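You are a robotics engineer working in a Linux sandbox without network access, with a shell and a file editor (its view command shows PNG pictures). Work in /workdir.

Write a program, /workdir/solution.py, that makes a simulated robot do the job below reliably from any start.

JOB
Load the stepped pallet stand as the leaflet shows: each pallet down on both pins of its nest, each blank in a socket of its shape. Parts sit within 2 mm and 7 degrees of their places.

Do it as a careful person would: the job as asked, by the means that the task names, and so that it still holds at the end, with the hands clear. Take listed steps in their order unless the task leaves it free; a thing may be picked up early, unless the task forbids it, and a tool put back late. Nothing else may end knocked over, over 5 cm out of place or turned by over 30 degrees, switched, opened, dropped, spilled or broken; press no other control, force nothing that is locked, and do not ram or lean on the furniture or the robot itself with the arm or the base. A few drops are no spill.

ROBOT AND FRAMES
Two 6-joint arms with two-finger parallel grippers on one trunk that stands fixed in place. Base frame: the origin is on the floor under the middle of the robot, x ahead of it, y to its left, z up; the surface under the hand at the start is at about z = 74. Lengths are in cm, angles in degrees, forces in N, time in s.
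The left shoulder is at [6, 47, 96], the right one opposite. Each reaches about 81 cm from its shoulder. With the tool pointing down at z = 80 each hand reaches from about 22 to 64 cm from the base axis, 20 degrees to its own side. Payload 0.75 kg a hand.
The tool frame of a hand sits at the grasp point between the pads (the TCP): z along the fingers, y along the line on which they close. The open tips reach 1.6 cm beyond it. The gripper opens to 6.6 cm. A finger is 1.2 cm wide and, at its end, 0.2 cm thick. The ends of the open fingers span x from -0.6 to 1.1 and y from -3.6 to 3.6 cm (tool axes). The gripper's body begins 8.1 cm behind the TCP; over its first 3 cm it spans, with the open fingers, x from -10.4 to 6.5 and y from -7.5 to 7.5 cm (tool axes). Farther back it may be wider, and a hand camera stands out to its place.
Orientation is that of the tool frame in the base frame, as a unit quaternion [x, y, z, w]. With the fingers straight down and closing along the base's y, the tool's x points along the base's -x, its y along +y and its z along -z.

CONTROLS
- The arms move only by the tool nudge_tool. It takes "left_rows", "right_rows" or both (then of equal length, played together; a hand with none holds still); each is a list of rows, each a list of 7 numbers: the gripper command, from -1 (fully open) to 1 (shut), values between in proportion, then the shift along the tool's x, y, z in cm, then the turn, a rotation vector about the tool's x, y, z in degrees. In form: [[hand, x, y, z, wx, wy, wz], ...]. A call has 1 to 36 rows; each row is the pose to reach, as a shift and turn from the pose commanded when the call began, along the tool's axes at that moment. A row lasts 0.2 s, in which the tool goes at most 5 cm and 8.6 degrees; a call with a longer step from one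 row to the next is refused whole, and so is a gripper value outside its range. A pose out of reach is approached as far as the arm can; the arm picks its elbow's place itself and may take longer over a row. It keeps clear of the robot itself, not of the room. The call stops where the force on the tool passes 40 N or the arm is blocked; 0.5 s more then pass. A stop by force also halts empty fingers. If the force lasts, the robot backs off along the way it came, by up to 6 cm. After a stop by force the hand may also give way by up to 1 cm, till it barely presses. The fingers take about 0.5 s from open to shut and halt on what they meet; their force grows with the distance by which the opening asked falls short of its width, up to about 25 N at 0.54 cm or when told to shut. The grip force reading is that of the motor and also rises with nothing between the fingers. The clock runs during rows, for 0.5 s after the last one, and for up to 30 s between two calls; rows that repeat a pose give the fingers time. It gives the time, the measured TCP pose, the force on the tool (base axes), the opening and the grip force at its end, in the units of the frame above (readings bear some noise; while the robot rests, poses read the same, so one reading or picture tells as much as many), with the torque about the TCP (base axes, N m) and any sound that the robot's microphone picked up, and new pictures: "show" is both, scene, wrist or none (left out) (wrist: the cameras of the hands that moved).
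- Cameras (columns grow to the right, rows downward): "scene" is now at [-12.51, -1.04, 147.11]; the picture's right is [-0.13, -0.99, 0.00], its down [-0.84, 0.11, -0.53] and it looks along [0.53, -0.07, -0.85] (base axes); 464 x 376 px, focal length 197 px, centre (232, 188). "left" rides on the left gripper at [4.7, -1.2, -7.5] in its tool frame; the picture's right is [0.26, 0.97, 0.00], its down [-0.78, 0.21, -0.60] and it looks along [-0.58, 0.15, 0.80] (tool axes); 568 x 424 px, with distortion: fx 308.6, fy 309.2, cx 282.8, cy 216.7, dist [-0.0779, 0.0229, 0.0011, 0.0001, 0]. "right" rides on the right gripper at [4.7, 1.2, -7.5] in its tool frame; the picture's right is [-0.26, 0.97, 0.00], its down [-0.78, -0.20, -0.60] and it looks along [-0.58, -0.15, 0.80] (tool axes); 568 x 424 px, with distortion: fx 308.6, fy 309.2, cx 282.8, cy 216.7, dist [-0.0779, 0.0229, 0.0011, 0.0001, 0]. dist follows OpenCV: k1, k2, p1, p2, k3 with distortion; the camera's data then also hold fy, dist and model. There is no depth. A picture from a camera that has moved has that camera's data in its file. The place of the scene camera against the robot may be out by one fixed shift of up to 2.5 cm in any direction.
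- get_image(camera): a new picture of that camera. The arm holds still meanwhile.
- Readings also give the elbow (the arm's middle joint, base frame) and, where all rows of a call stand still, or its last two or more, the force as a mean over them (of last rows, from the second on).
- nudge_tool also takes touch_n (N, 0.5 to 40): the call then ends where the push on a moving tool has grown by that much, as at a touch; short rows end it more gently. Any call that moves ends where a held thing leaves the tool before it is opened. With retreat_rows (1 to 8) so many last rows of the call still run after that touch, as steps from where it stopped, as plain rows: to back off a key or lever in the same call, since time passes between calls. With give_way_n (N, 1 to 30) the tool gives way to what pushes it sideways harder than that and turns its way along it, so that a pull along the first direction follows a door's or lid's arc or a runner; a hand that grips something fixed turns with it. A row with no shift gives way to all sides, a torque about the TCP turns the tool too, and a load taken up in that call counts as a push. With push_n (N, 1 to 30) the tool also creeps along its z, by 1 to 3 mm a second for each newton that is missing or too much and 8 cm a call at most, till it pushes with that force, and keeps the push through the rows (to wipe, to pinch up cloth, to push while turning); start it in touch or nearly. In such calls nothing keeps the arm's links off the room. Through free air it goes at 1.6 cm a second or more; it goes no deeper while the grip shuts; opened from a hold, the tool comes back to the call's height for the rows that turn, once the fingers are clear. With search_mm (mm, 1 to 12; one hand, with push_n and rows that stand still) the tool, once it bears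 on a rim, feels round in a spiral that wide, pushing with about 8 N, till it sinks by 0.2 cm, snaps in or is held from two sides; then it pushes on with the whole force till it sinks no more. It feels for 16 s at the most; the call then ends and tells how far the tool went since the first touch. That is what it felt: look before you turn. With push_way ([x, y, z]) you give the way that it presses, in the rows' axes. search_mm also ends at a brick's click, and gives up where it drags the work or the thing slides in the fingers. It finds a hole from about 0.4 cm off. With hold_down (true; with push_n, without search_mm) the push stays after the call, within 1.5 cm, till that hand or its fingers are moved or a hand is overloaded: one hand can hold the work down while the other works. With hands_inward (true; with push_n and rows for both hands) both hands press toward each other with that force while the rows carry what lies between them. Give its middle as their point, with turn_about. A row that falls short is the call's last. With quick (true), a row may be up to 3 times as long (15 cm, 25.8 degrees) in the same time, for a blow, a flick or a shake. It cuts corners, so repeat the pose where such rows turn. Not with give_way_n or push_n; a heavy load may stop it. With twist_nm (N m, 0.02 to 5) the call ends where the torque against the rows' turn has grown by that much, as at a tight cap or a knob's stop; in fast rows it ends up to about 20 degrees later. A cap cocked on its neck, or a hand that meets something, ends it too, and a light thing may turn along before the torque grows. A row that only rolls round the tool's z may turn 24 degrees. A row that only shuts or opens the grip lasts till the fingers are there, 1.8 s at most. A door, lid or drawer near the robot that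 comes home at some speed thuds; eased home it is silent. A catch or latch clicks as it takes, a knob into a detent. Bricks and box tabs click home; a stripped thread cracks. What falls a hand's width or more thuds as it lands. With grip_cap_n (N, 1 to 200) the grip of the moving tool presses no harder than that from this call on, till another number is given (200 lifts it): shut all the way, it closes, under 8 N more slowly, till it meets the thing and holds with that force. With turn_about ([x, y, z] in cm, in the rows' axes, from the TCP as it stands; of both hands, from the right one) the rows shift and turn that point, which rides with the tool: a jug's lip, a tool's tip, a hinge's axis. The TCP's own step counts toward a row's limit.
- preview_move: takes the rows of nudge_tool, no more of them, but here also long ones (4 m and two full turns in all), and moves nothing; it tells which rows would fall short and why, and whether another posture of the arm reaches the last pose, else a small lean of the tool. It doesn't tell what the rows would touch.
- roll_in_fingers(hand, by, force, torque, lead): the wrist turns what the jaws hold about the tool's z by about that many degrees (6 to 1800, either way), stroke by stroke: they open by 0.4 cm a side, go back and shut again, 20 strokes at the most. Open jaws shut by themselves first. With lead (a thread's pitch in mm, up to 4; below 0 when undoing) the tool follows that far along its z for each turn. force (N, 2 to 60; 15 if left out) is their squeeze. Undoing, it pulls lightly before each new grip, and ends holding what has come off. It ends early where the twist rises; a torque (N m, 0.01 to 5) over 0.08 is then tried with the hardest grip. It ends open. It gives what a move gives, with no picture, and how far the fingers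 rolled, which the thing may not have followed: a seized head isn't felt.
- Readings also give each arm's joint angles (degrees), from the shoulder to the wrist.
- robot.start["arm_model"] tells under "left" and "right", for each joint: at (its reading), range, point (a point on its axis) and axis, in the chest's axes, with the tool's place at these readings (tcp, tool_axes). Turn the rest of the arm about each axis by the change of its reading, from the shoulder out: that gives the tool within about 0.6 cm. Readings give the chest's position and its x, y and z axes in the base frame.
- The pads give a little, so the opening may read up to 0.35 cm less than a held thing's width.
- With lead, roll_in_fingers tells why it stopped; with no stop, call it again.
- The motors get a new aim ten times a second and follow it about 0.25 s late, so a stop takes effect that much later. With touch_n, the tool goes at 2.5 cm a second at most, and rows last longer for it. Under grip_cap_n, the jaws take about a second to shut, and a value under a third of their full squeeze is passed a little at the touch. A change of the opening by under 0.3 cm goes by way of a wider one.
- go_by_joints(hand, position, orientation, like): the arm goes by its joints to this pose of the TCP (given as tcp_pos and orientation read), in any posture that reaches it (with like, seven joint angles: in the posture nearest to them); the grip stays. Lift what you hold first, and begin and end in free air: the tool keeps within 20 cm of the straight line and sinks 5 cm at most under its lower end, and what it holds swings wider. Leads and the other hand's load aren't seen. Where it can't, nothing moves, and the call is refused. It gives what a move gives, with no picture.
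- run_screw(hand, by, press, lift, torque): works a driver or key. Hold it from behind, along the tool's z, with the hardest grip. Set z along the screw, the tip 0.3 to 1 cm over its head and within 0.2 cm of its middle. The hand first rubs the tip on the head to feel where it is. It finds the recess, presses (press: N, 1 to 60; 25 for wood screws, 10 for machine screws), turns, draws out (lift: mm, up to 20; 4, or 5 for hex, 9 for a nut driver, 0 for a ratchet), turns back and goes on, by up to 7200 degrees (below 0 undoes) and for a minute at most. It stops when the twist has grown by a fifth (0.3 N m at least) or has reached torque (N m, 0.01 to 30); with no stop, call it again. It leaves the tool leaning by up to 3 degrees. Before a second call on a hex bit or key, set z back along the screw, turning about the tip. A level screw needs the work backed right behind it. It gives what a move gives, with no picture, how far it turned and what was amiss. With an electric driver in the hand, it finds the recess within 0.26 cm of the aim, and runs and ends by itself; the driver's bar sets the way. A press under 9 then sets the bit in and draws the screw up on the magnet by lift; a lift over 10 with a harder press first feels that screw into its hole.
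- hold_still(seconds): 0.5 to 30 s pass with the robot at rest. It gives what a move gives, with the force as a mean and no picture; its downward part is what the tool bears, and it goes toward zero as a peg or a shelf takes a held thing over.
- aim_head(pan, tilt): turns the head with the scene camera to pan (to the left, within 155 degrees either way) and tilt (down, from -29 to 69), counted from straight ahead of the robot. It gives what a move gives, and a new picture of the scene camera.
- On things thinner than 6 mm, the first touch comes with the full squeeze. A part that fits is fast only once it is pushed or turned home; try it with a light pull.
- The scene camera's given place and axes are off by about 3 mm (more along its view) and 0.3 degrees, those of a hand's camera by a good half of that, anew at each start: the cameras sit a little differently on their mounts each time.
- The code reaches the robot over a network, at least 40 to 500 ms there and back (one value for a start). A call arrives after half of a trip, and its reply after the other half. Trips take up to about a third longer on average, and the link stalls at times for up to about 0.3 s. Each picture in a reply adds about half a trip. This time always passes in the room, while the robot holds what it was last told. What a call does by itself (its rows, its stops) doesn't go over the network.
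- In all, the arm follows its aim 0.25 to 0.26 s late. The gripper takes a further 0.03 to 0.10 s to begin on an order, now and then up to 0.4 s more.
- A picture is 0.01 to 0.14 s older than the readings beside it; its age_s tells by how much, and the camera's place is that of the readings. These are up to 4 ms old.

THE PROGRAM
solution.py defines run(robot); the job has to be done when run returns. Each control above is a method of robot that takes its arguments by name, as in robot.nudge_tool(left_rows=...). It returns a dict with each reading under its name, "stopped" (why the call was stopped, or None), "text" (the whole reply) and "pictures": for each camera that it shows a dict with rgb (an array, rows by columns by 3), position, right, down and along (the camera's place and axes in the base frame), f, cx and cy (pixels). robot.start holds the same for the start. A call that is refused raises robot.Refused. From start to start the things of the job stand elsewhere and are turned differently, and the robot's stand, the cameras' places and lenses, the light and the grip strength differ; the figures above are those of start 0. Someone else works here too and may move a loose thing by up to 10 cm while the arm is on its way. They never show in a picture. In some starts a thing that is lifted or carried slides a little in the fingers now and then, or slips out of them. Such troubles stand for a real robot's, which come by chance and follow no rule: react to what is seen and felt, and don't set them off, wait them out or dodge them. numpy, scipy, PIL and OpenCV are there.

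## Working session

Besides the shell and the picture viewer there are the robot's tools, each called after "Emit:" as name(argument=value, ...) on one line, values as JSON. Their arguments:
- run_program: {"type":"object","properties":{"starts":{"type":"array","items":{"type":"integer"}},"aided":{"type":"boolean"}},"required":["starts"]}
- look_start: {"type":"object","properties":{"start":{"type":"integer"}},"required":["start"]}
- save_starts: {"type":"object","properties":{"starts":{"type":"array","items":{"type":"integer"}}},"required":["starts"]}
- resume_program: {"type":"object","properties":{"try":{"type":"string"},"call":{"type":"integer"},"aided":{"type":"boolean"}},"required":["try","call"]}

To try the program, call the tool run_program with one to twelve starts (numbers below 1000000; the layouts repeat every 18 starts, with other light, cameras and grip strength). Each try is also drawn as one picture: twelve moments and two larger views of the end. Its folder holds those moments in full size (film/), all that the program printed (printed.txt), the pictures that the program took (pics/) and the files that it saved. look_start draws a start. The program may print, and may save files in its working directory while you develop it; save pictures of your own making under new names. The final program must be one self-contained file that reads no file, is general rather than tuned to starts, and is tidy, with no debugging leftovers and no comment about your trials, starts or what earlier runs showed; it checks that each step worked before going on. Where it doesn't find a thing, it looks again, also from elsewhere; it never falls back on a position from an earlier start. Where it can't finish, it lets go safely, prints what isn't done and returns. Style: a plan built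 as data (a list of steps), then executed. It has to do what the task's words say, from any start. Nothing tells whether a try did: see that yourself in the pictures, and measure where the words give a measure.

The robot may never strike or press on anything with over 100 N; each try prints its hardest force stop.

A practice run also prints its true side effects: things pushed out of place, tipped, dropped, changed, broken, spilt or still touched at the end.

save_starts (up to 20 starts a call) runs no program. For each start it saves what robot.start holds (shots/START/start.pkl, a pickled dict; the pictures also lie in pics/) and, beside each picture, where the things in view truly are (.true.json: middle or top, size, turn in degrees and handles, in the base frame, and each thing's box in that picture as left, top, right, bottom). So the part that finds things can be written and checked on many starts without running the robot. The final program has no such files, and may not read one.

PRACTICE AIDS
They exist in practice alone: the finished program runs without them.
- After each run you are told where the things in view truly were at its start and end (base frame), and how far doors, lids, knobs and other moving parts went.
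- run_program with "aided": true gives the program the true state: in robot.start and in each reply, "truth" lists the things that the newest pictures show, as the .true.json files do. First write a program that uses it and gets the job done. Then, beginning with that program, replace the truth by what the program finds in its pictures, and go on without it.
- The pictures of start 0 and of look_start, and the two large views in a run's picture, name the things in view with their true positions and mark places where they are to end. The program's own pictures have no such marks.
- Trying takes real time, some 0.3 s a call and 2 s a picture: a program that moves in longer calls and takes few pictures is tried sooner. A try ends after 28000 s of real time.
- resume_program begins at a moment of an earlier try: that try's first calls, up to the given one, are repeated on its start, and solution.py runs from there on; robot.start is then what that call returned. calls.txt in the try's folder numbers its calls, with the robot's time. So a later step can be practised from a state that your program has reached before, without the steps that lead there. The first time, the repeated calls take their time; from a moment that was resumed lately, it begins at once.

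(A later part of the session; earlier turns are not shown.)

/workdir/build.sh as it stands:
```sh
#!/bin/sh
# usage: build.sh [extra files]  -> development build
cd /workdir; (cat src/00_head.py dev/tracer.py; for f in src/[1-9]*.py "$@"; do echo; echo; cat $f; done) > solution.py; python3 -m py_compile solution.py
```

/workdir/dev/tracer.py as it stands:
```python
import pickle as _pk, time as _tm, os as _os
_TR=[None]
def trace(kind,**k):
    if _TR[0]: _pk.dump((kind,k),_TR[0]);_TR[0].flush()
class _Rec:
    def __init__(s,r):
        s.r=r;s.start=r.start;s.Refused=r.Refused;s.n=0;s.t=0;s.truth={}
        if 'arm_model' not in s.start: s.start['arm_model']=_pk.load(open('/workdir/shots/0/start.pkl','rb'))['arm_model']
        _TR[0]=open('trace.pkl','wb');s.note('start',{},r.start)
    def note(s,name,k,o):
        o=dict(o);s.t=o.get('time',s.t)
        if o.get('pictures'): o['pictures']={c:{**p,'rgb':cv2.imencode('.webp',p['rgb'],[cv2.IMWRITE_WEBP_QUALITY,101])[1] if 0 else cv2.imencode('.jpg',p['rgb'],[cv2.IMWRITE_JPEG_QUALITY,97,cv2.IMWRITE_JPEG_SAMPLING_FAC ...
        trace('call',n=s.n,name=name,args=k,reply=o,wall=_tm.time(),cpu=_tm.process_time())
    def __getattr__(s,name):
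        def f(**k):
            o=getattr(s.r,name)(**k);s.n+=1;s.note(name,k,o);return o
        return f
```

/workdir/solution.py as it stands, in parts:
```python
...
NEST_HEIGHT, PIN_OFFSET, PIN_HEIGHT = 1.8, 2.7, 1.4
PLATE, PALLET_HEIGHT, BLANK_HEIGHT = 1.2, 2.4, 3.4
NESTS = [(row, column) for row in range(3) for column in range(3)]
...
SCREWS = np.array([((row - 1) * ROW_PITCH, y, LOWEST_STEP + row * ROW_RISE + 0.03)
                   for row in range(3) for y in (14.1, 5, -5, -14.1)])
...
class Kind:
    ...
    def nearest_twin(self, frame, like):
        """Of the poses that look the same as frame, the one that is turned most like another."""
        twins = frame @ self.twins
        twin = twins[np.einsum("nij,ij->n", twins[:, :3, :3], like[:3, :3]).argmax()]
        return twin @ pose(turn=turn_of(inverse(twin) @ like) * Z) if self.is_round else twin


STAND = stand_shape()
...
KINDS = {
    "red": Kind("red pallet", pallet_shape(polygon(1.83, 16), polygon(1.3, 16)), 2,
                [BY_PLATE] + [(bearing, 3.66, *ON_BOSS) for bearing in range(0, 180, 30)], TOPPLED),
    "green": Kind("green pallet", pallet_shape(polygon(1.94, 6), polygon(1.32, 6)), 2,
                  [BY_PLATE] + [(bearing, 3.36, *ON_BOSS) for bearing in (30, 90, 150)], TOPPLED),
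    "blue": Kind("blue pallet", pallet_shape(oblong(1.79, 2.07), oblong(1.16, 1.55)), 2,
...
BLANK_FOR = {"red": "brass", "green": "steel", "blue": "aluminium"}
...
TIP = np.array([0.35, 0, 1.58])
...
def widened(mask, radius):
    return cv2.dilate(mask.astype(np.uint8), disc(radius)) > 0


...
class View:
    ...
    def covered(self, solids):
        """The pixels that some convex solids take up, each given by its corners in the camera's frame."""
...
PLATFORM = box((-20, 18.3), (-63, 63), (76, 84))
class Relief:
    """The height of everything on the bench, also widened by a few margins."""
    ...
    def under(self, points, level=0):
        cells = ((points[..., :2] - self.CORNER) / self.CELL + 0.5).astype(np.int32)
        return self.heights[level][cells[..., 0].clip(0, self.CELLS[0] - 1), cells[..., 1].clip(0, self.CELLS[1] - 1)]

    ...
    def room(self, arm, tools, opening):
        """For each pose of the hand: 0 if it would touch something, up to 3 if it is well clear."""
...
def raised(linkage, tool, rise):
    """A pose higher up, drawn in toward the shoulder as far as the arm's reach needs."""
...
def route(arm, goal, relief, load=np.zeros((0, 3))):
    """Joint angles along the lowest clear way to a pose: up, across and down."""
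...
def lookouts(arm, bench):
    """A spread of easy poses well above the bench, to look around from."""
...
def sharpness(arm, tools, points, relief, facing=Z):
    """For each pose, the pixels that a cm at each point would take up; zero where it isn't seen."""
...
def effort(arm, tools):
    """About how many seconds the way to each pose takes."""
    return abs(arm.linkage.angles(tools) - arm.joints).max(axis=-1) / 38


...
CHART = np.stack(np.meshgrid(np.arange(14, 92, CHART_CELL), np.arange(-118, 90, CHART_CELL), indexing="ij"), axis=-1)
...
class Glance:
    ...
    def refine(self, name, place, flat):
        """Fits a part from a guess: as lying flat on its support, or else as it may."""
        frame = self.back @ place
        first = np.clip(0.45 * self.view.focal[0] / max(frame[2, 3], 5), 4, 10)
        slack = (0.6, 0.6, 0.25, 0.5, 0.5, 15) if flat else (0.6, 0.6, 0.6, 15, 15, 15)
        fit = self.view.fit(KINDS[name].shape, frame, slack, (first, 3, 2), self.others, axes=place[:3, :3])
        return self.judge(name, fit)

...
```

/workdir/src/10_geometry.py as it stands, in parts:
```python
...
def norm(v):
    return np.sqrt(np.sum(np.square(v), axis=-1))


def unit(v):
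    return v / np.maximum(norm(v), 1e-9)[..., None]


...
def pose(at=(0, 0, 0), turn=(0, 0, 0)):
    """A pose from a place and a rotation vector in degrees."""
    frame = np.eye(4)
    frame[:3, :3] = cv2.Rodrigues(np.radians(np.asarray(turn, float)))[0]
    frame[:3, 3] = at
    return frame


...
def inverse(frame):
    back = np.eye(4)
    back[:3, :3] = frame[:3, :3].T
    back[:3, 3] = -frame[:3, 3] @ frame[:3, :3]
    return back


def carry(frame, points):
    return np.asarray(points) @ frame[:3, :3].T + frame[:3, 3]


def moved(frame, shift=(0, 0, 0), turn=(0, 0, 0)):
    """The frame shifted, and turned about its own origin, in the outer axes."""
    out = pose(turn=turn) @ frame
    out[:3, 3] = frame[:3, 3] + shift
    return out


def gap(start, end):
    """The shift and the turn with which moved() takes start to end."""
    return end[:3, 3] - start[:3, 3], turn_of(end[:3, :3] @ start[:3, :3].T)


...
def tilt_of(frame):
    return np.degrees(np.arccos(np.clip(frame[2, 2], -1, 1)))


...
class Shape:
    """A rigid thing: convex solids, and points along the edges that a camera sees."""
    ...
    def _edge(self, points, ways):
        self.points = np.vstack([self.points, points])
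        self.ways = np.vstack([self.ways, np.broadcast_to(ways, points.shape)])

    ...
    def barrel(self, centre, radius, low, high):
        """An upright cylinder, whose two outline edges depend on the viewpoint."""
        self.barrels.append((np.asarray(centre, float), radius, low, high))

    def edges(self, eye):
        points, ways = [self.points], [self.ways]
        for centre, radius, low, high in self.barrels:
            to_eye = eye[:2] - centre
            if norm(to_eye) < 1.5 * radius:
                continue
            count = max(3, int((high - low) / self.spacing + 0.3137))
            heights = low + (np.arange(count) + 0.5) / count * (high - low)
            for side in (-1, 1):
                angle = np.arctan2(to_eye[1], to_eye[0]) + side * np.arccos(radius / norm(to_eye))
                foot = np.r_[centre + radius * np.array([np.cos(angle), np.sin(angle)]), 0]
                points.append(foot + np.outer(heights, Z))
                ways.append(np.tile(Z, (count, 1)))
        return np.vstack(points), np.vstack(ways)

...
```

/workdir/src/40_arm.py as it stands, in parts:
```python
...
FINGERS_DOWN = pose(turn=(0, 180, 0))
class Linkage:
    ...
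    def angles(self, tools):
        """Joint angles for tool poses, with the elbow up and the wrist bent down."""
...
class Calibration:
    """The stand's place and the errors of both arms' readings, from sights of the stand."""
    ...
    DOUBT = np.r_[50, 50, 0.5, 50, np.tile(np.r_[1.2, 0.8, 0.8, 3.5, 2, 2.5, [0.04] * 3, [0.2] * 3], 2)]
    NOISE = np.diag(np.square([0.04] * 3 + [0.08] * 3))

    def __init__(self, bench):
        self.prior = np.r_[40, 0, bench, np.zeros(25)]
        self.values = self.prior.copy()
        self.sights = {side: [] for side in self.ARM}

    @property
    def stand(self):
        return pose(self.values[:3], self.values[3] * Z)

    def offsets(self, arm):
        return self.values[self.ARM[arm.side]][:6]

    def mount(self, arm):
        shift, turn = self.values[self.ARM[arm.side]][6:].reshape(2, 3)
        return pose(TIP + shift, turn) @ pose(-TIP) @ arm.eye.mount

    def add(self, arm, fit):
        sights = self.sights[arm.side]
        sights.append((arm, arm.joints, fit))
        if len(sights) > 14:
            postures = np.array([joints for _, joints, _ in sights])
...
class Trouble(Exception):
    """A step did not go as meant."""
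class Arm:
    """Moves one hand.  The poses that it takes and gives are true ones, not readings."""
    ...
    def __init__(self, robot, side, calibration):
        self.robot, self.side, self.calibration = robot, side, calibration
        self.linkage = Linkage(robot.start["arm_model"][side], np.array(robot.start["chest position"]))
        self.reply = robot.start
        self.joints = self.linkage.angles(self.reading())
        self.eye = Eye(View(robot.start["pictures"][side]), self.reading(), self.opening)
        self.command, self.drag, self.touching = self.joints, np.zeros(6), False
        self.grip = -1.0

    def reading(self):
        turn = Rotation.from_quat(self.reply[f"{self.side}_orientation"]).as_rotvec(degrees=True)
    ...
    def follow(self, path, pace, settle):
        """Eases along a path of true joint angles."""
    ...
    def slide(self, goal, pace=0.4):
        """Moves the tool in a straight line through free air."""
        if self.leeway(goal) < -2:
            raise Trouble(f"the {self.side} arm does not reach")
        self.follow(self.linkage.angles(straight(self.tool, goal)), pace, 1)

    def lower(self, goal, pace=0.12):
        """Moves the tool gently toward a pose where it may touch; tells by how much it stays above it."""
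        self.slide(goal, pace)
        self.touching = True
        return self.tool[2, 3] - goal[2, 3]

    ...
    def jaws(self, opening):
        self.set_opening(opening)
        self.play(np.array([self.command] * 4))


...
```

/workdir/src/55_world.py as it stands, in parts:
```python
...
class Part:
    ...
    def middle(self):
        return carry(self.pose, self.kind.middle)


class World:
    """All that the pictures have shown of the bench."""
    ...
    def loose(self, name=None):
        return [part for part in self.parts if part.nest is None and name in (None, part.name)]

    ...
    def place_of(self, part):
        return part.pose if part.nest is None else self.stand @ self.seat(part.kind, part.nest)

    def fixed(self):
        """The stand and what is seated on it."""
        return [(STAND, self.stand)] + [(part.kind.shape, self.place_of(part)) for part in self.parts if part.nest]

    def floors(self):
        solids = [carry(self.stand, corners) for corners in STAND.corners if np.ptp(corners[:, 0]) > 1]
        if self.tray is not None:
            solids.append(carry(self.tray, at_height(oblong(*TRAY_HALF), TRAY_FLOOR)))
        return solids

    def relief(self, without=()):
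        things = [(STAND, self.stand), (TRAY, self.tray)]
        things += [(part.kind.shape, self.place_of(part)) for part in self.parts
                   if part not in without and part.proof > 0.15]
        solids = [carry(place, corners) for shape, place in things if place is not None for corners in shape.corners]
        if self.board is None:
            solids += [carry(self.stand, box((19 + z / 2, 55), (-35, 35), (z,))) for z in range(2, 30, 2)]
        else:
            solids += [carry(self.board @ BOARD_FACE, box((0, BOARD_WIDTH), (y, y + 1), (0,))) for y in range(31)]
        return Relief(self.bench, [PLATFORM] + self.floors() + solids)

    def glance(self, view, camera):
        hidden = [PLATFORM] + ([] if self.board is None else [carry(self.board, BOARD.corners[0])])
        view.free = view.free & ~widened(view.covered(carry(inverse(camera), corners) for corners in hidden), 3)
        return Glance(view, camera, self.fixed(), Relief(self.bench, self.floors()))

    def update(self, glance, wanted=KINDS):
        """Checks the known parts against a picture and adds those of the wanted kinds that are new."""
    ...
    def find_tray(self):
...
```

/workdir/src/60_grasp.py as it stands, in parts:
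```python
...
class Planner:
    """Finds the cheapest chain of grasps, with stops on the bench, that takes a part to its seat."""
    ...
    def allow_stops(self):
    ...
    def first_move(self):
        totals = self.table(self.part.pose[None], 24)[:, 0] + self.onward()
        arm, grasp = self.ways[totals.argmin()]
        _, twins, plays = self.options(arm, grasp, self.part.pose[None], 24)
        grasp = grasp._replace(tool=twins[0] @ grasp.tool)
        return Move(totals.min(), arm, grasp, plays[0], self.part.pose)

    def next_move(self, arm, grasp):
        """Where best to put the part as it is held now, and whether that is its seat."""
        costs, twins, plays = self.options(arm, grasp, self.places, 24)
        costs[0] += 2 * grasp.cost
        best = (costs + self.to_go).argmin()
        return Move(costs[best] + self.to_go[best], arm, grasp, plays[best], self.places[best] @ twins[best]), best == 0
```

```bash
cd /workdir && cat >> dev/tracer.py <<'EOF'
_REC=[None,None]
def log(*a):
    if _REC[0] is None: return
    if _REC[1] is None: _REC[1]=open('out.txt','w');np.set_printoptions(precision=2,suppress=True,linewidth=200)
    print(_REC[0].n,'%.0f'%_REC[0].t,*[('%.2f'%x if isinstance(x,(float,np.floating)) else x) for x in a],file=_REC[1],flush=True)
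EOF
sed -i "s/        _TR\[0\]=open('trace.pkl','wb');s.note/        _REC[0]=s;_TR[0]=open('trace.pkl','wb');s.note/" dev/tracer.py
python3 - <<'EOF'
import re
p='/workdir/src/10_geometry.py';s=open(p).read()
s=s.replace('''    def edges(self, eye):''','''    def join(self, other, at):
        """Takes in another shape, shifted but not turned."""
        self._edge(other.points + at, other.ways)
        self.firsts += [first + len(self.planes) for first in other.firsts]
        self.planes = np.vstack([self.planes, other.planes @ pose(-at)])
        self.corners += [corners + at for corners in other.corners]
        for centre, radius, low, high in other.barrels:
            self.barrel(centre + at[:2], radius, low + at[2], high + at[2])
        return self

    def edges(self, eye):''')
open(p,'w').write(s)
p='/workdir/src/55_world.py';s=open(p).read()
s=s.replace('''    def fixed(self):
        """The stand and what is seated on it."""
        return [(STAND, self.stand)] + [(part.kind.shape, self.place_of(part)) for part in self.parts if part.nest]
''','''    def seated(self, name, nest):
        return next((part for part in self.parts if (part.name, part.nest) == (name, nest)), None)

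    def loaded_stand(self):
        """The shape of the stand with all that is seated on it."""
        shape = Shape().join(STAND, np.zeros(3))
        for part in self.parts:
            if part.nest:
                shape.join(part.kind.shape, self.seat(part.kind, part.nest)[:3, 3])
        return shape
''')
s=s.replace("self.fixed()","[(self.loaded_stand(), self.stand)]")
s=s.replace('''    def relief(self, without=()):
''','''    def relief(self, without=()):
        if not any(self.calibration.sights.values()):
            return Relief(self.bench + 16, [])
''')
open(p,'w').write(s)
p='/workdir/src/40_arm.py';s=open(p).read()
s=s.replace('''        self.grip = -1.0
''','''        self.grip = -1.0
        self.load, self.hold = None, None  # the part in the fingers, and its pose in the tool's frame
''')
s=s.replace('''    @property
    def camera(self):
        return self.tool @ self.calibration.mount(self)
''','''    @property
    def mount(self):
        return self.calibration.mount(self)

    @property
    def camera(self):
        return self.tool @ self.mount
''')
s=s.replace("[self.command] * 4","[self.command] * 3")
open(p,'w').write(s)
EOF
cat > src/70_scout.py <<'EOF'
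# ------------------------------------------------------------------ looking around

BENCH_HEIGHT = 74.0


class Scout:
    """Takes the hands from place to place and keeps the world up to date with what they see."""

    def __init__(self, robot):
        self.robot = robot
        self.calibration = Calibration(BENCH_HEIGHT)
        self.world = World(self.calibration)
        self.arms = [Arm(robot, side, self.calibration) for side in ("right", "left")]
        self.lookouts = {arm: lookouts(arm, BENCH_HEIGHT) for arm in self.arms}
        self.parked, self.colours = set(), {}

    def go(self, arm, goal):
        load = carry(arm.hold, arm.load.kind.corners) if arm.load else np.zeros((0, 3))
        arm.follow(route(arm, goal, self.world.relief(), load), 0.7 if arm.load else 1, 2)

    def park(self, arm):
        if arm not in self.parked:
            self.go(arm, pose(arm.linkage.shoulder * (1, 1.15, 1) + (24, 0, 4)) @ FINGERS_DOWN)
            self.parked.add(arm)

    def travel(self, arm, goal):
        """Brings one hand to a pose, with the other out of its way."""
        for other in self.arms:
            if other is not arm:
                self.park(other)
        self.parked.discard(arm)
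        self.go(arm, goal)

    def look(self, arm, picture=None):
        """Takes a picture; gives it, less what the hand holds, and the pose of the camera."""
        view = arm.view(picture)
        if arm.load:
            self.check_hold(arm, view)
            held = view.covered(carry(inverse(arm.mount) @ arm.hold, corners) for corners in arm.load.kind.shape.corners)
            view.free = view.free & ~widened(held, 4)
        fit = self.sight_stand(arm, view)
        camera = arm.camera if fit is None else self.world.stand @ inverse(fit.pose)
        trace("look", n=self.robot.n, side=arm.side, joints=arm.joints, camera=camera, believed=arm.camera, fit=fit and tuple(fit), mount=arm.mount, opening=arm.opening, load=arm.load and arm.load.name, hold=arm.hold, stand=self.world.stand, values=self.calibration.values, parts=[(p.name, p.pose, p.nest, p.proof) for p in self.world.parts], board=self.world.board, tray=self.world.tray)  # DEV
        log("  look", arm.side, *((fit.share, fit.count, np.r_[gap(arm.tool, camera @ inverse(arm.mount))]) if fit else ()))  # DEV
        return view, camera

    def sight_stand(self, arm, view):
        """Fits the stand to a picture; a good sight of it also improves the calibration."""
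        if len(self.calibration.sights[arm.side]) < 3:
            fit = find_stand(view, arm.camera, self.world.bench)
        else:
            expected = inverse(arm.camera) @ self.world.stand
            shape = self.world.loaded_stand()
            fit = view.fit(shape, expected, [0.3] * 3 + [0.5] * 3, (7, 4, 2))
            if fit.share < 0.55 or fit.count < 250:
                return None
        if fit and fit.count > 900 and not arm.touching and not arm.load:
            self.calibration.add(arm, fit)
        return fit

    def check_hold(self, arm, view):
        """Finds how the part lies in the fingers now."""
        shape, back = arm.load.kind.shape, inverse(arm.mount)
        guesses = [back @ pose(PAD, swing * Y) @ pose(-PAD) @ arm.hold for swing in (0, -8, 8, -16, 16, -24, 24)]
        fits = [view.fit(shape, guess, (0.4, 0.08, 0.4, 1.5, 12, 1.5), (10, 5, 3, 2), anchor=guesses[0],
                         axes=arm.hold[:3, :3]) for guess in guesses[:1] + view.search(shape, guesses, 1.0)[:2]]
        best = max(fits, key=lambda fit: fit.share)
        log("  hold", *[f.share for f in fits], best.count, np.r_[gap(arm.hold, arm.mount @ best.pose)], arm.opening)  # DEV
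        arm.hold = arm.mount @ best.pose

    def survey(self, arm, wanted=KINDS):
        glance = self.world.glance(*self.look(arm))
        self.world.update(glance, wanted)
        return glance

    def clear_lookouts(self, arm, relief):
        return self.lookouts[arm][relief.room(arm, self.lookouts[arm], arm.WIDEST) == 3]

    def find_stand(self):
        for arm in self.arms:
            self.look(arm, self.robot.start["pictures"][arm.side])
        for x, arm, out in itertools.product((32, 44), self.arms, (25, 5, 45)):
            if any(self.calibration.sights.values()):
                return
            self.travel(arm, pose((x, out * np.sign(arm.linkage.shoulder[1]), BENCH_HEIGHT + 31)) @ FINGERS_DOWN)
            self.look(arm)
        raise Trouble("the stand is nowhere to be seen")

    def calibrate(self):
        """Looks at the stand with each hand from a few unlike postures."""
        self.arms.sort(key=lambda arm: norm(arm.linkage.shoulder - self.world.stand[:3, 3]))
        for arm in self.arms[::-1]:
            relief, sights, tried = self.world.relief(), self.calibration.sights[arm.side], [arm.joints]
            tools = self.clear_lookouts(arm, relief)
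            merit = np.sqrt(sharpness(arm, tools, carry(self.world.stand, SCREWS + 0.1 * Z), relief)).mean(axis=1)
            while len(sights) < 3:
                if len(tried) > 9:
                    raise Trouble(f"the {arm.side} hand does not see the stand well")
                novelty = norm((arm.linkage.angles(tools)[:, None] - tried) * (1, 1, 1, 1, 1, 0.4)).min(axis=1)
                score = 10 * merit / merit.max() + np.minimum(novelty, 50) / 15 - 0.7 * effort(arm, tools)
                self.travel(arm, tools[score.argmax()])
                self.look(arm)
                tried.append(arm.joints)

    def read_leaflet(self):
        world, arm = self.world, self.arms[0]
        points = carry(world.stand, [(29 + 0.55 * z, y, z) for z in (2, 7) for y in range(-24, -5, 3)])
        tools = self.clear_lookouts(arm, world.relief())
        facing = world.stand[:3, :3] @ unit(0.55 * Z - X)
        sharp = np.minimum(sharpness(arm, tools, points, Relief(world.bench, world.floors()), facing), 9)
        weights = np.ones(len(points))
        for _ in range(8):
            best = (sharp @ weights / weights.sum() - 0.3 * effort(arm, tools)).argmax()
            self.travel(arm, tools[best])
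            reading = read_leaflet(*self.look(arm), world.bench)
            if reading:
                world.board, self.colours = reading
                return
            weights *= np.where(sharp[best] > 0, 0.3, 1)
            sharp[best] = 0
        raise Trouble("the leaflet cannot be read")

    def scan(self, points, weights, detail, least, finished=lambda: False):
        """Looks at weighted points, with detail pixels to the cm, while a picture brings the least weight."""
        relief, outlooks = self.world.relief(), []
        for arm in self.arms:
            tools = self.clear_lookouts(arm, relief)
            outlooks.append((arm, tools, sharpness(arm, tools, points, relief) > detail))
        while not finished():
            choices = []
            for arm, tools, seen in outlooks:
                gains = seen @ weights
                worth = np.where(gains >= least, gains, 0) / (4 + effort(arm, tools) + 3 * (arm in self.parked))
                choices.append((worth.max(), arm, tools[worth.argmax()], seen[worth.argmax()]))
            worth, arm, tool, seen = max(choices, key=lambda choice: choice[0])
            if not worth:
                return
            self.travel(arm, tool)
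            if arm.opening < arm.WIDEST - 0.3:
                arm.jaws(arm.WIDEST)
            self.survey(arm)
            weights = weights * ~seen

    def ground(self):
        """Points just over the bench within the arms' reach, and how near each is to the stand."""
        cells = CHART[::6, ::6].reshape(-1, 2)
        reach = np.min([norm(cells - arm.linkage.shoulder[:2]) for arm in self.arms], axis=0)
        cells = cells[(reach < 78) & (cells[:, 0] > PLATFORM[:, 0].max())]
        points = np.c_[cells, Relief(self.world.bench, self.world.floors()).under(cells) + 1.5]
        ahead, aside, _ = carry(inverse(self.world.stand), points).T
        return points, np.exp(-(ahead / 28) ** 4 - (aside / 58) ** 6)

    def missing(self):
        """The kinds of which not all parts are known for sure."""
        return [name for name in KINDS
                if sum(part.name == name and part.proof >= World.SURE for part in self.world.parts) < len(NESTS) // 3]

    def take_stock(self):
        points, nearness = self.ground()
        self.scan(points, nearness * (points[:, 2] < self.world.bench + 2), 6, 8)
        self.world.find_tray()
        self.search(KINDS)
        log("stock", [(p.name, p.middle.round(1).tolist(), round(p.proof, 2)) for p in self.world.parts], self.world.tray_score)  # DEV

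    def search(self, names, around=None):
        """Looks for missing parts: where one was last seen, at doubtful finds, then everywhere."""
        def found():
            return not set(names) & set(self.missing())

        points, nearness = self.ground()
        for detail in (8, 11):
            if around is not None and not found():
                self.scan(points, np.exp(-0.5 * (norm((points - around)[:, :2]) / detail) ** 2), detail, 2, found)
            doubtful = [part.middle + Z for part in self.world.loose()
                        if part.name in self.missing() and part.proof < World.SURE]
            if doubtful and not found():
                self.scan(np.array(doubtful), np.ones(len(doubtful)), detail + 3, 1, found)
            if not found():
                self.scan(points, nearness + 0.1, detail, 60 / detail, found)
EOF
cat > src/80_loader.py <<'EOF'
# ------------------------------------------------------------------ handling the parts

class Loader:
    """Picks the parts up and seats them."""

    def __init__(self, scout):
        self.scout, self.world = scout, scout.world

    def wanted(self, nest, is_blank):
        colour = self.scout.colours[nest]
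        return BLANK_FOR[colour] if is_blank else colour

    def load(self, nest, is_blank):
        name = self.wanted(nest, is_blank)
        for _ in range(12):
            if self.world.seated(name, nest):
                return
            try:
                self.transfer(name, nest)
            except Trouble as trouble:
                log("TROUBLE", trouble)  # DEV
                self.recover()
        raise Trouble(f"no {KINDS[name].name} could be seated")

    def choose(self, name, seat):
        """The planner of the part that is best fetched next, and its first move."""
        if not any(part.proof >= World.SURE for part in self.world.loose(name)):
            self.scout.search([name])
        planners = [Planner(self.world, self.scout.arms, part, seat)
                    for part in self.world.loose(name) if part.proof >= World.SURE]
        if min((planner.first_move().cost for planner in planners), default=0) > 17:
            for planner in planners:
                planner.allow_stops()
        choices = [(planner, planner.first_move()) for planner in planners]
        choices = [(planner, move) for planner, move in choices if move.cost < np.inf]
        if not choices:
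            raise Trouble(f"no {KINDS[name].name} can be taken")
        return min(choices, key=lambda choice: choice[1].cost + 3 * choice[0].part.mishaps)

    def transfer(self, name, nest):
        """Takes a part one stage toward its seat."""
        seat = self.world.stand @ self.world.seat(KINDS[name], nest)
        planner, move = self.choose(name, seat)
        arm = move.arm
        log("PICK", name, nest, arm.side, planner.part.middle, "cost", move.cost, "width", move.grasp.width, "play", move.play, "lean", 180 - tilt_of(move.goal @ move.grasp.tool))  # DEV
        self.pick(planner.part, move)
        grasp = move.grasp._replace(tool=inverse(arm.hold))
        move, is_seat = planner.next_move(arm, grasp)
        if move.cost == np.inf:
            planner.allow_stops()
            move, is_seat = planner.next_move(arm, grasp)
        log("PUT", is_seat, move.goal[:3, 3], "cost", move.cost, "play", move.play, "lean", 180 - tilt_of(move.goal @ move.grasp.tool))  # DEV
        if is_seat:
            self.insert(move, nest)
        else:
            self.set_down(move)

    def pick(self, part, move):
        arm, grasp, place = move.arm, move.grasp, part.pose
        part.mishaps += 1
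        self.scout.travel(arm, raised(arm, place @ grasp.tool, 6))
        arm.jaws(grasp.width + move.play)
        part.clarity = 0.0
        self.scout.survey(arm)
        log("  hover", np.r_[gap(place, part.pose)], part.clarity)  # DEV
        shift, turn = gap(place, part.pose)
        if not part.clarity:
            self.lose(part)
        if norm(shift) > 1.5 or norm(turn) > 15:
            raise Trouble("the part lies otherwise than it did")
        tool = part.pose @ grasp.tool
        rise = carry(part.pose, part.kind.corners)[:, 2].max() - carry(tool, TIP)[2] + 0.7
        arm.slide(moved(tool, rise * Z))
        find = self.world.glance(*self.scout.look(arm)).follow(part.name, part.pose)
        log("  close", np.r_[gap(part.pose, find.pose)], find.merit, find.seen)  # DEV
        if find.merit < 0.8:
            raise Trouble("the part is not under the hand")
        part.pose = find.pose
        short = arm.lower(part.pose @ grasp.tool, 0.2)
        log("  down", short, np.r_[gap(arm.tool, part.pose @ grasp.tool)])  # DEV
        if short > 0.5:
            raise Trouble("the fingers met something")
        arm.jaws(0)
        log("  shut", arm.opening, np.r_[gap(arm.tool, part.pose @ grasp.tool)])  # DEV
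        if abs(arm.opening + 0.1 - grasp.width) > 0.4:
            raise Trouble("the fingers did not close on the part")
        self.world.parts.remove(part)
        arm.load, arm.hold = part, inverse(grasp.tool)
        arm.slide(raised(arm, arm.tool, 2.5), 0.3)
        self.scout.look(arm)

    def lose(self, part):
        if part in self.world.parts:
            self.world.parts.remove(part)
        self.scout.search([part.name], part.middle)
        raise Trouble("the part was not where it had been")

    def steer(self, arm, goal):
        """Looks; gives the held part's offset from a goal, and the pose of the tool that would bring it there."""
        _, camera = self.scout.look(arm)
        kind, place = arm.load.kind, camera @ inverse(arm.mount) @ arm.hold
        goal = kind.nearest_twin(goal, place)
        foot = kind.corners[kind.corners @ goal[2, :3] < 0.1]
        misses = carry(place, foot) - carry(goal, foot)
        log("  steer", np.r_[gap(goal, place)], norm(misses[:, :2]).max(), arm.reply[arm.side + "_wrist_force"])  # DEV
        return misses, moved(arm.tool @ arm.hold, *gap(place, goal)) @ inverse(arm.hold)

    def insert(self, move, nest):
        arm, part = move.arm, move.arm.load
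        depth = PALLET_HEIGHT - PLATE if part.kind.is_blank else PIN_HEIGHT
        self.scout.travel(arm, raised(arm, move.goal @ move.grasp.tool, depth + 2))
        seat = self.world.stand @ self.world.seat(part.kind, nest)
        for _ in range(5):
            misses, tool = self.steer(arm, seat)
            for clearance in (0.7, 0.45, 0.3, 0.25, 0.2, 0.2):
                arm.slide(moved(tool, (depth + clearance) * Z), 0.2)
                misses, tool = self.steer(arm, seat)
                if norm(misses[:, :2]).max() < 0.07:
                    break
            short = arm.lower(moved(tool, -0.3 * Z), 0.08)
            log("  lowered", short)  # DEV
            misses, tool = self.steer(arm, seat)
            if misses[:, 2].max() < 0.4:
                break
            arm.slide(moved(arm.tool, (depth + 1 - misses[:, 2].min()) * Z), 0.15)
        else:
            raise Trouble("the part does not go down into its seat")
        self.release(move)
        find = self.world.glance(*self.scout.look(arm)).refine(part.name, seat, False)
        shift, turn = gap(seat, part.kind.nearest_twin(find.pose, seat))
        log("  seated", np.r_[shift, turn], find.merit)  # DEV
        part.pose = find.pose
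        if norm(shift) > 0.25 or norm(turn) > 6:
            raise Trouble("the part does not sit right")
        part.nest = nest

    def release(self, move):
        arm, part = move.arm, move.arm.load
        part.pose, part.clarity, arm.load = arm.tool @ arm.hold, 0.0, None
        self.world.parts.append(part)
        arm.jaws(move.grasp.width + move.play)
        arm.slide(moved(arm.tool, 1.5 * Z), 0.2)
        arm.slide(raised(arm, arm.tool, 3.5), 0.4)

    def set_down(self, move):
        arm, part = move.arm, move.arm.load
        self.scout.travel(arm, raised(arm, move.goal @ move.grasp.tool, 4))
        self.scout.survey(arm)
        tool = move.goal @ inverse(arm.hold)
        arm.slide(moved(tool, 1.0 * Z))
        short = arm.lower(moved(tool, -0.4 * Z))
        log("  lowered", short)  # DEV
        self.release(move)
        part.mishaps = 0
        self.scout.survey(arm)

    def recover(self):
        for arm in self.scout.arms:
            if arm in self.scout.parked:
                continue
            part = arm.load
            if part and arm.opening > 0.8:
                raise Trouble("stuck with a part")
            arm.load = None
            if arm.grip > 0.9:
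                arm.jaws(arm.opening + 1.2)
            arm.slide(raised(arm, arm.tool, 4))
            if part:
                self.scout.search([part.name], arm.tool[:3, 3])
EOF
cat > src/90_run.py <<'EOF'
# ------------------------------------------------------------------ the plan

Step = namedtuple("Step", "what action arguments")


def plan(scout, loader):
    """The steps of the job: all pallets, then all blanks, each from the top step down."""
    steps = [Step("find the stand", scout.find_stand, ()),
             Step("calibrate the arms", scout.calibrate, ()),
             Step("read the leaflet", scout.read_leaflet, ()),
             Step("find the parts", scout.take_stock, ())]
    steps += [Step(f"seat the {'blank' if is_blank else 'pallet'} of nest {'ABC'[row]}{column + 1}",
                   loader.load, ((row, column), is_blank))
              for is_blank in (False, True) for row, column in NESTS[::-1]]
    return steps + [Step(f"withdraw the {arm.side} hand", scout.park, (arm,)) for arm in scout.arms]


def run(robot):
    cv2.setNumThreads(1)
    robot = _Rec(robot)  # DEV
    scout = Scout(robot)
    steps = plan(scout, Loader(scout))
    steps = steps[:7] + steps[13:16] + steps[-2:]  # DEV
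    for done, step in enumerate(steps):
        log("STEP", step.what)  # DEV
        try:
            step.action(*step.arguments)
        except (Trouble, robot.Refused) as trouble:
            print(f"Stopped, as {trouble}. Not done: " + "; ".join(left.what for left in steps[done:]))
            return
    print("The stand is loaded.")
EOF
./build.sh && wc -l solution.py
```

```text
1940 solution.py
```

```bash
cd /workdir && wc -l src/*.py dev/tracer.py
```

```text
   14 src/00_head.py
  168 src/10_geometry.py
  193 src/20_models.py
  174 src/30_vision.py
   98 src/35_find.py
  271 src/40_arm.py
  124 src/45_room.py
  175 src/50_parts.py
  185 src/55_world.py
  113 src/60_grasp.py
  179 src/70_scout.py
  169 src/80_loader.py
   31 src/90_run.py
   22 dev/tracer.py
 1916 total
```

Emit:
run_program(starts=[0,1,2], aided=true)

```text
start 0: the program ran to its end; ended at 507 s after 252 calls; force stops 1, the hardest at 41 N; side effects: nr blank red1 is still touched; nr blank red3 is still touched; picture: runs/010_start0/film.png
truly, at the start (base frame, cm): blue pallet middle [28.8, -2.8, 75.2], turned -103.0 degrees; small aluminium block middle [68.4, -58.8, 75.7], turned 47.0 degrees; red pallet middle [26.7, -13.5, 75.2], turned -78.0 degrees; round brass blank middle [60.7, -56.0, 75.7], turned 29.0 degrees; green pallet middle [30.7, 10.7, 75.2], turned -89.0 degrees; hexagon steel blank middle [57.4, -74.6, 75.7], turned 29.0 degrees; green pallet middle [42.5, 16.5, 75.2], turned -153.0 degrees; hexagon steel blank middle [41.2, -66.5, 76.1], turned -78.0 degrees; blue pallet middle [43.0, 2.3, 75.2], turned -72.0 degrees; small aluminium block middle [39.8, -86.0, 75.7], turned 153.0 degrees; red pallet middle [44.0, -12.0, 75.2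], turned 144.0 degrees; round brass blank middle [61.6, -43.8, 75.7], turned 109.0 degrees; red pallet middle [65.3, -30.2, 75.2], turned -15.0 degrees; round brass blank middle [30.1, -84.6, 75.7], turned 149.0 degrees; green pallet middle [53.2, 7.2, 75.2], turned -107.0 degrees; hexagon steel blank middle [25.0, -48.6, 75.7], turned 175.0 degrees
truly, at the end (base frame, cm): blue pallet middle [50.7, -45.0, 84.8], turned -91.0 degrees; small aluminium block middle [68.4, -58.8, 75.7], turned 47.0 degrees; red pallet middle [50.7, -25.0, 84.8], turned -90.0 degrees; round brass blank middle [51.0, -24.9, 89.9], turned 42.0 degrees; green pallet middle [50.7, -35.0, 84.8], turned -90.0 degrees; hexagon steel blank middle [57.4, -74.6, 75.7], turned 29.0 degrees; green pallet middle [42.5, 16.5, 75.2], turned -153.0 degrees; hexagon steel blank middle [50.7, -35.0, 86.5], turned -90.0 degrees; blue pallet middle [43.0, 2.3, 75.2], turned -72.0 degrees; red pallet middle [44.0, -12.0, 75.2], turned 144.0 degrees; red pallet middle [65.3, -30.2, 75.2], turned -15.0 degrees; round brass blank middle [50.7, -25.0, 86.5], turned 150.0 degrees; green pallet middle [53.2, 7.2, 75.2], turned -107.0 degrees; hexagon steel blank middle [25.0, -48.6, 75.7], turned 175.0 degrees; blue pallet middle [60.1, -6.2, 75.2], turned 153.0 degrees; small aluminium block middle [50.7, -45.0, 86.5], turned 90.0 degrees
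Stopped, as stuck with a part. Not done: seat the blank of nest C1; withdraw the right hand; withdraw the left hand

start 1: the program ran to its end; ended at 241 s after 139 calls; force stops 0; side effects: nr blank blue3 is still touched; picture: runs/010_start1/film.png
truly, at the start (base frame, cm): blue pallet middle [35.1, -8.4, 75.2], turned -113.0 degrees; small aluminium block middle [56.6, -38.8, 75.7], turned -161.0 degrees; red pallet middle [36.0, -19.9, 75.2], turned 154.0 degrees; round brass blank middle [35.1, -58.5, 75.7], turned -14.0 degrees; green pallet middle [27.0, 4.8, 75.2], turned -4.0 degrees; hexagon steel blank middle [43.3, -76.5, 76.1], turned 167.0 degrees; green pallet middle [37.9, 4.8, 75.2], turned -137.0 degrees; hexagon steel blank middle [38.1, -75.0, 76.1], turned -156.0 degrees; blue pallet middle [47.5, 4.7, 75.2], turned 13.0 degrees; small aluminium block middle [34.5, -87.4, 75.7], turned -5.0 degrees; red pallet middle [45.0, -9.0, 75.2], turned 167.0 degrees; round brass blank middle [57.2, -56.9, 75.7], turned 114.0 degrees; red pallet middle [47.9, -18.0, 75.2], turned 75.0 degrees; round brass blank middle [55.6, -67.6, 75.7], turned 59.0 degrees; green pallet middle [23.6, -16.1, 75.2], turned -5.0 degrees; hexagon steel blank middle [38.0, -65.8, 76.1], turned 166.0 degrees
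truly, at the end (base frame, cm): blue pallet middle [35.1, -8.4, 75.2], turned -113.0 degrees; small aluminium block middle [56.6, -38.8, 75.7], turned -161.0 degrees; red pallet middle [36.0, -19.9, 75.2], turned 154.0 degrees; round brass blank middle [35.1, -58.5, 75.7], turned -14.0 degrees; green pallet middle [27.0, 4.8, 75.2], turned -4.0 degrees; hexagon steel blank middle [43.3, -76.5, 76.1], turned 167.0 degrees; green pallet middle [45.7, -40.0, 84.8], turned -90.0 degrees; hexagon steel blank middle [38.1, -75.0, 76.1], turned -156.0 degrees; blue pallet middle [47.5, 4.7, 75.2], turned 13.0 degrees; small aluminium block middle [34.5, -87.4, 75.7], turned -5.0 degrees; red pallet middle [45.7, -30.0, 84.8], turned 90.0 degrees; round brass blank middle [57.2, -56.9, 75.7], turned 114.0 degrees; red pallet middle [47.9, -18.0, 75.2], turned 75.0 degrees; round brass blank middle [55.6, -67.6, 75.7], turned 59.0 degrees; green pallet middle [23.6, -16.1, 75.2], turned -5.0 degrees; hexagon steel blank middle [38.0, -65.8, 76.1], turned 166.0 degrees
Stopped, as stuck with a part. Not done: seat the blank of nest C3; seat the blank of nest C2; seat the blank of nest C1; withdraw the right hand; withdraw the left hand

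start 2: the program ran to its end; ended at 422 s after 229 calls; force stops 0; side effects: nr blank blue2 is still touched; picture: runs/010_start2/film.png
truly, at the start (base frame, cm): blue pallet middle [24.5, 13.0, 75.2], turned -103.0 degrees; small aluminium block middle [58.5, -19.8, 75.7], turned 126.0 degrees; red pallet middle [36.0, 7.8, 75.2], turned -103.0 degrees; round brass blank middle [29.3, -65.0, 75.7], turned -156.0 degrees; green pallet middle [28.3, 28.5, 75.2], turned 20.0 degrees; hexagon steel blank middle [56.0, -46.8, 75.7], turned 136.0 degrees; green pallet middle [54.1, 34.2, 75.2], turned -18.0 degrees; blue pallet middle [35.1, 18.2, 75.2], turned 4.0 degrees; small aluminium block middle [56.9, -29.4, 75.7], turned -173.0 degrees; red pallet middle [55.9, -11.2, 75.2], turned -132.0 degrees; round brass blank middle [41.7, -54.7, 76.1], turned -58.0 degrees; red pallet middle [53.5, 5.0, 75.2], turned 57.0 degrees; round brass blank middle [41.3, -32.8, 75.7], turned 29.0 degrees; green pallet middle [41.0, 29.1, 75.2], turned 123.0 degrees; hexagon steel blank middle [32.9, -42.0, 76.1], turned 7.0 degrees; blue pallet middle [46.2, 14.3, 75.2], turned 121.0 degrees
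truly, at the end (base frame, cm): blue pallet middle [45.7, -25.0, 84.8], turned 90.0 degrees; small aluminium block middle [58.5, -19.8, 75.7], turned 126.0 degrees; red pallet middle [45.7, -5.0, 84.8], turned -91.0 degrees; round brass blank middle [29.3, -65.0, 75.7], turned -156.0 degrees; green pallet middle [45.7, -15.0, 84.8], turned 89.0 degrees; hexagon steel blank middle [56.0, -46.8, 75.7], turned 136.0 degrees; green pallet middle [54.1, 34.2, 75.2], turned -18.0 degrees; blue pallet middle [35.1, 18.2, 75.2], turned 4.0 degrees; small aluminium block middle [46.3, -25.0, 88.9], turned 89.0 degrees; red pallet middle [55.9, -11.2, 75.2], turned -132.0 degrees; round brass blank middle [41.7, -54.7, 76.1], turned -58.0 degrees; red pallet middle [53.5, 5.0, 75.2], turned 57.0 degrees; round brass blank middle [41.3, -32.8, 75.7], turned 29.0 degrees; green pallet middle [41.0, 29.1, 75.2], turned 123.0 degrees; hexagon steel blank middle [32.9, -42.0, 76.1], turned 7.0 degrees; blue pallet middle [46.2, 14.3, 75.2], turned 121.0 degrees
Stopped, as stuck with a part. Not done: seat the blank of nest C3; seat the blank of nest C2; seat the blank of nest C1; withdraw the right hand; withdraw the left hand
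```

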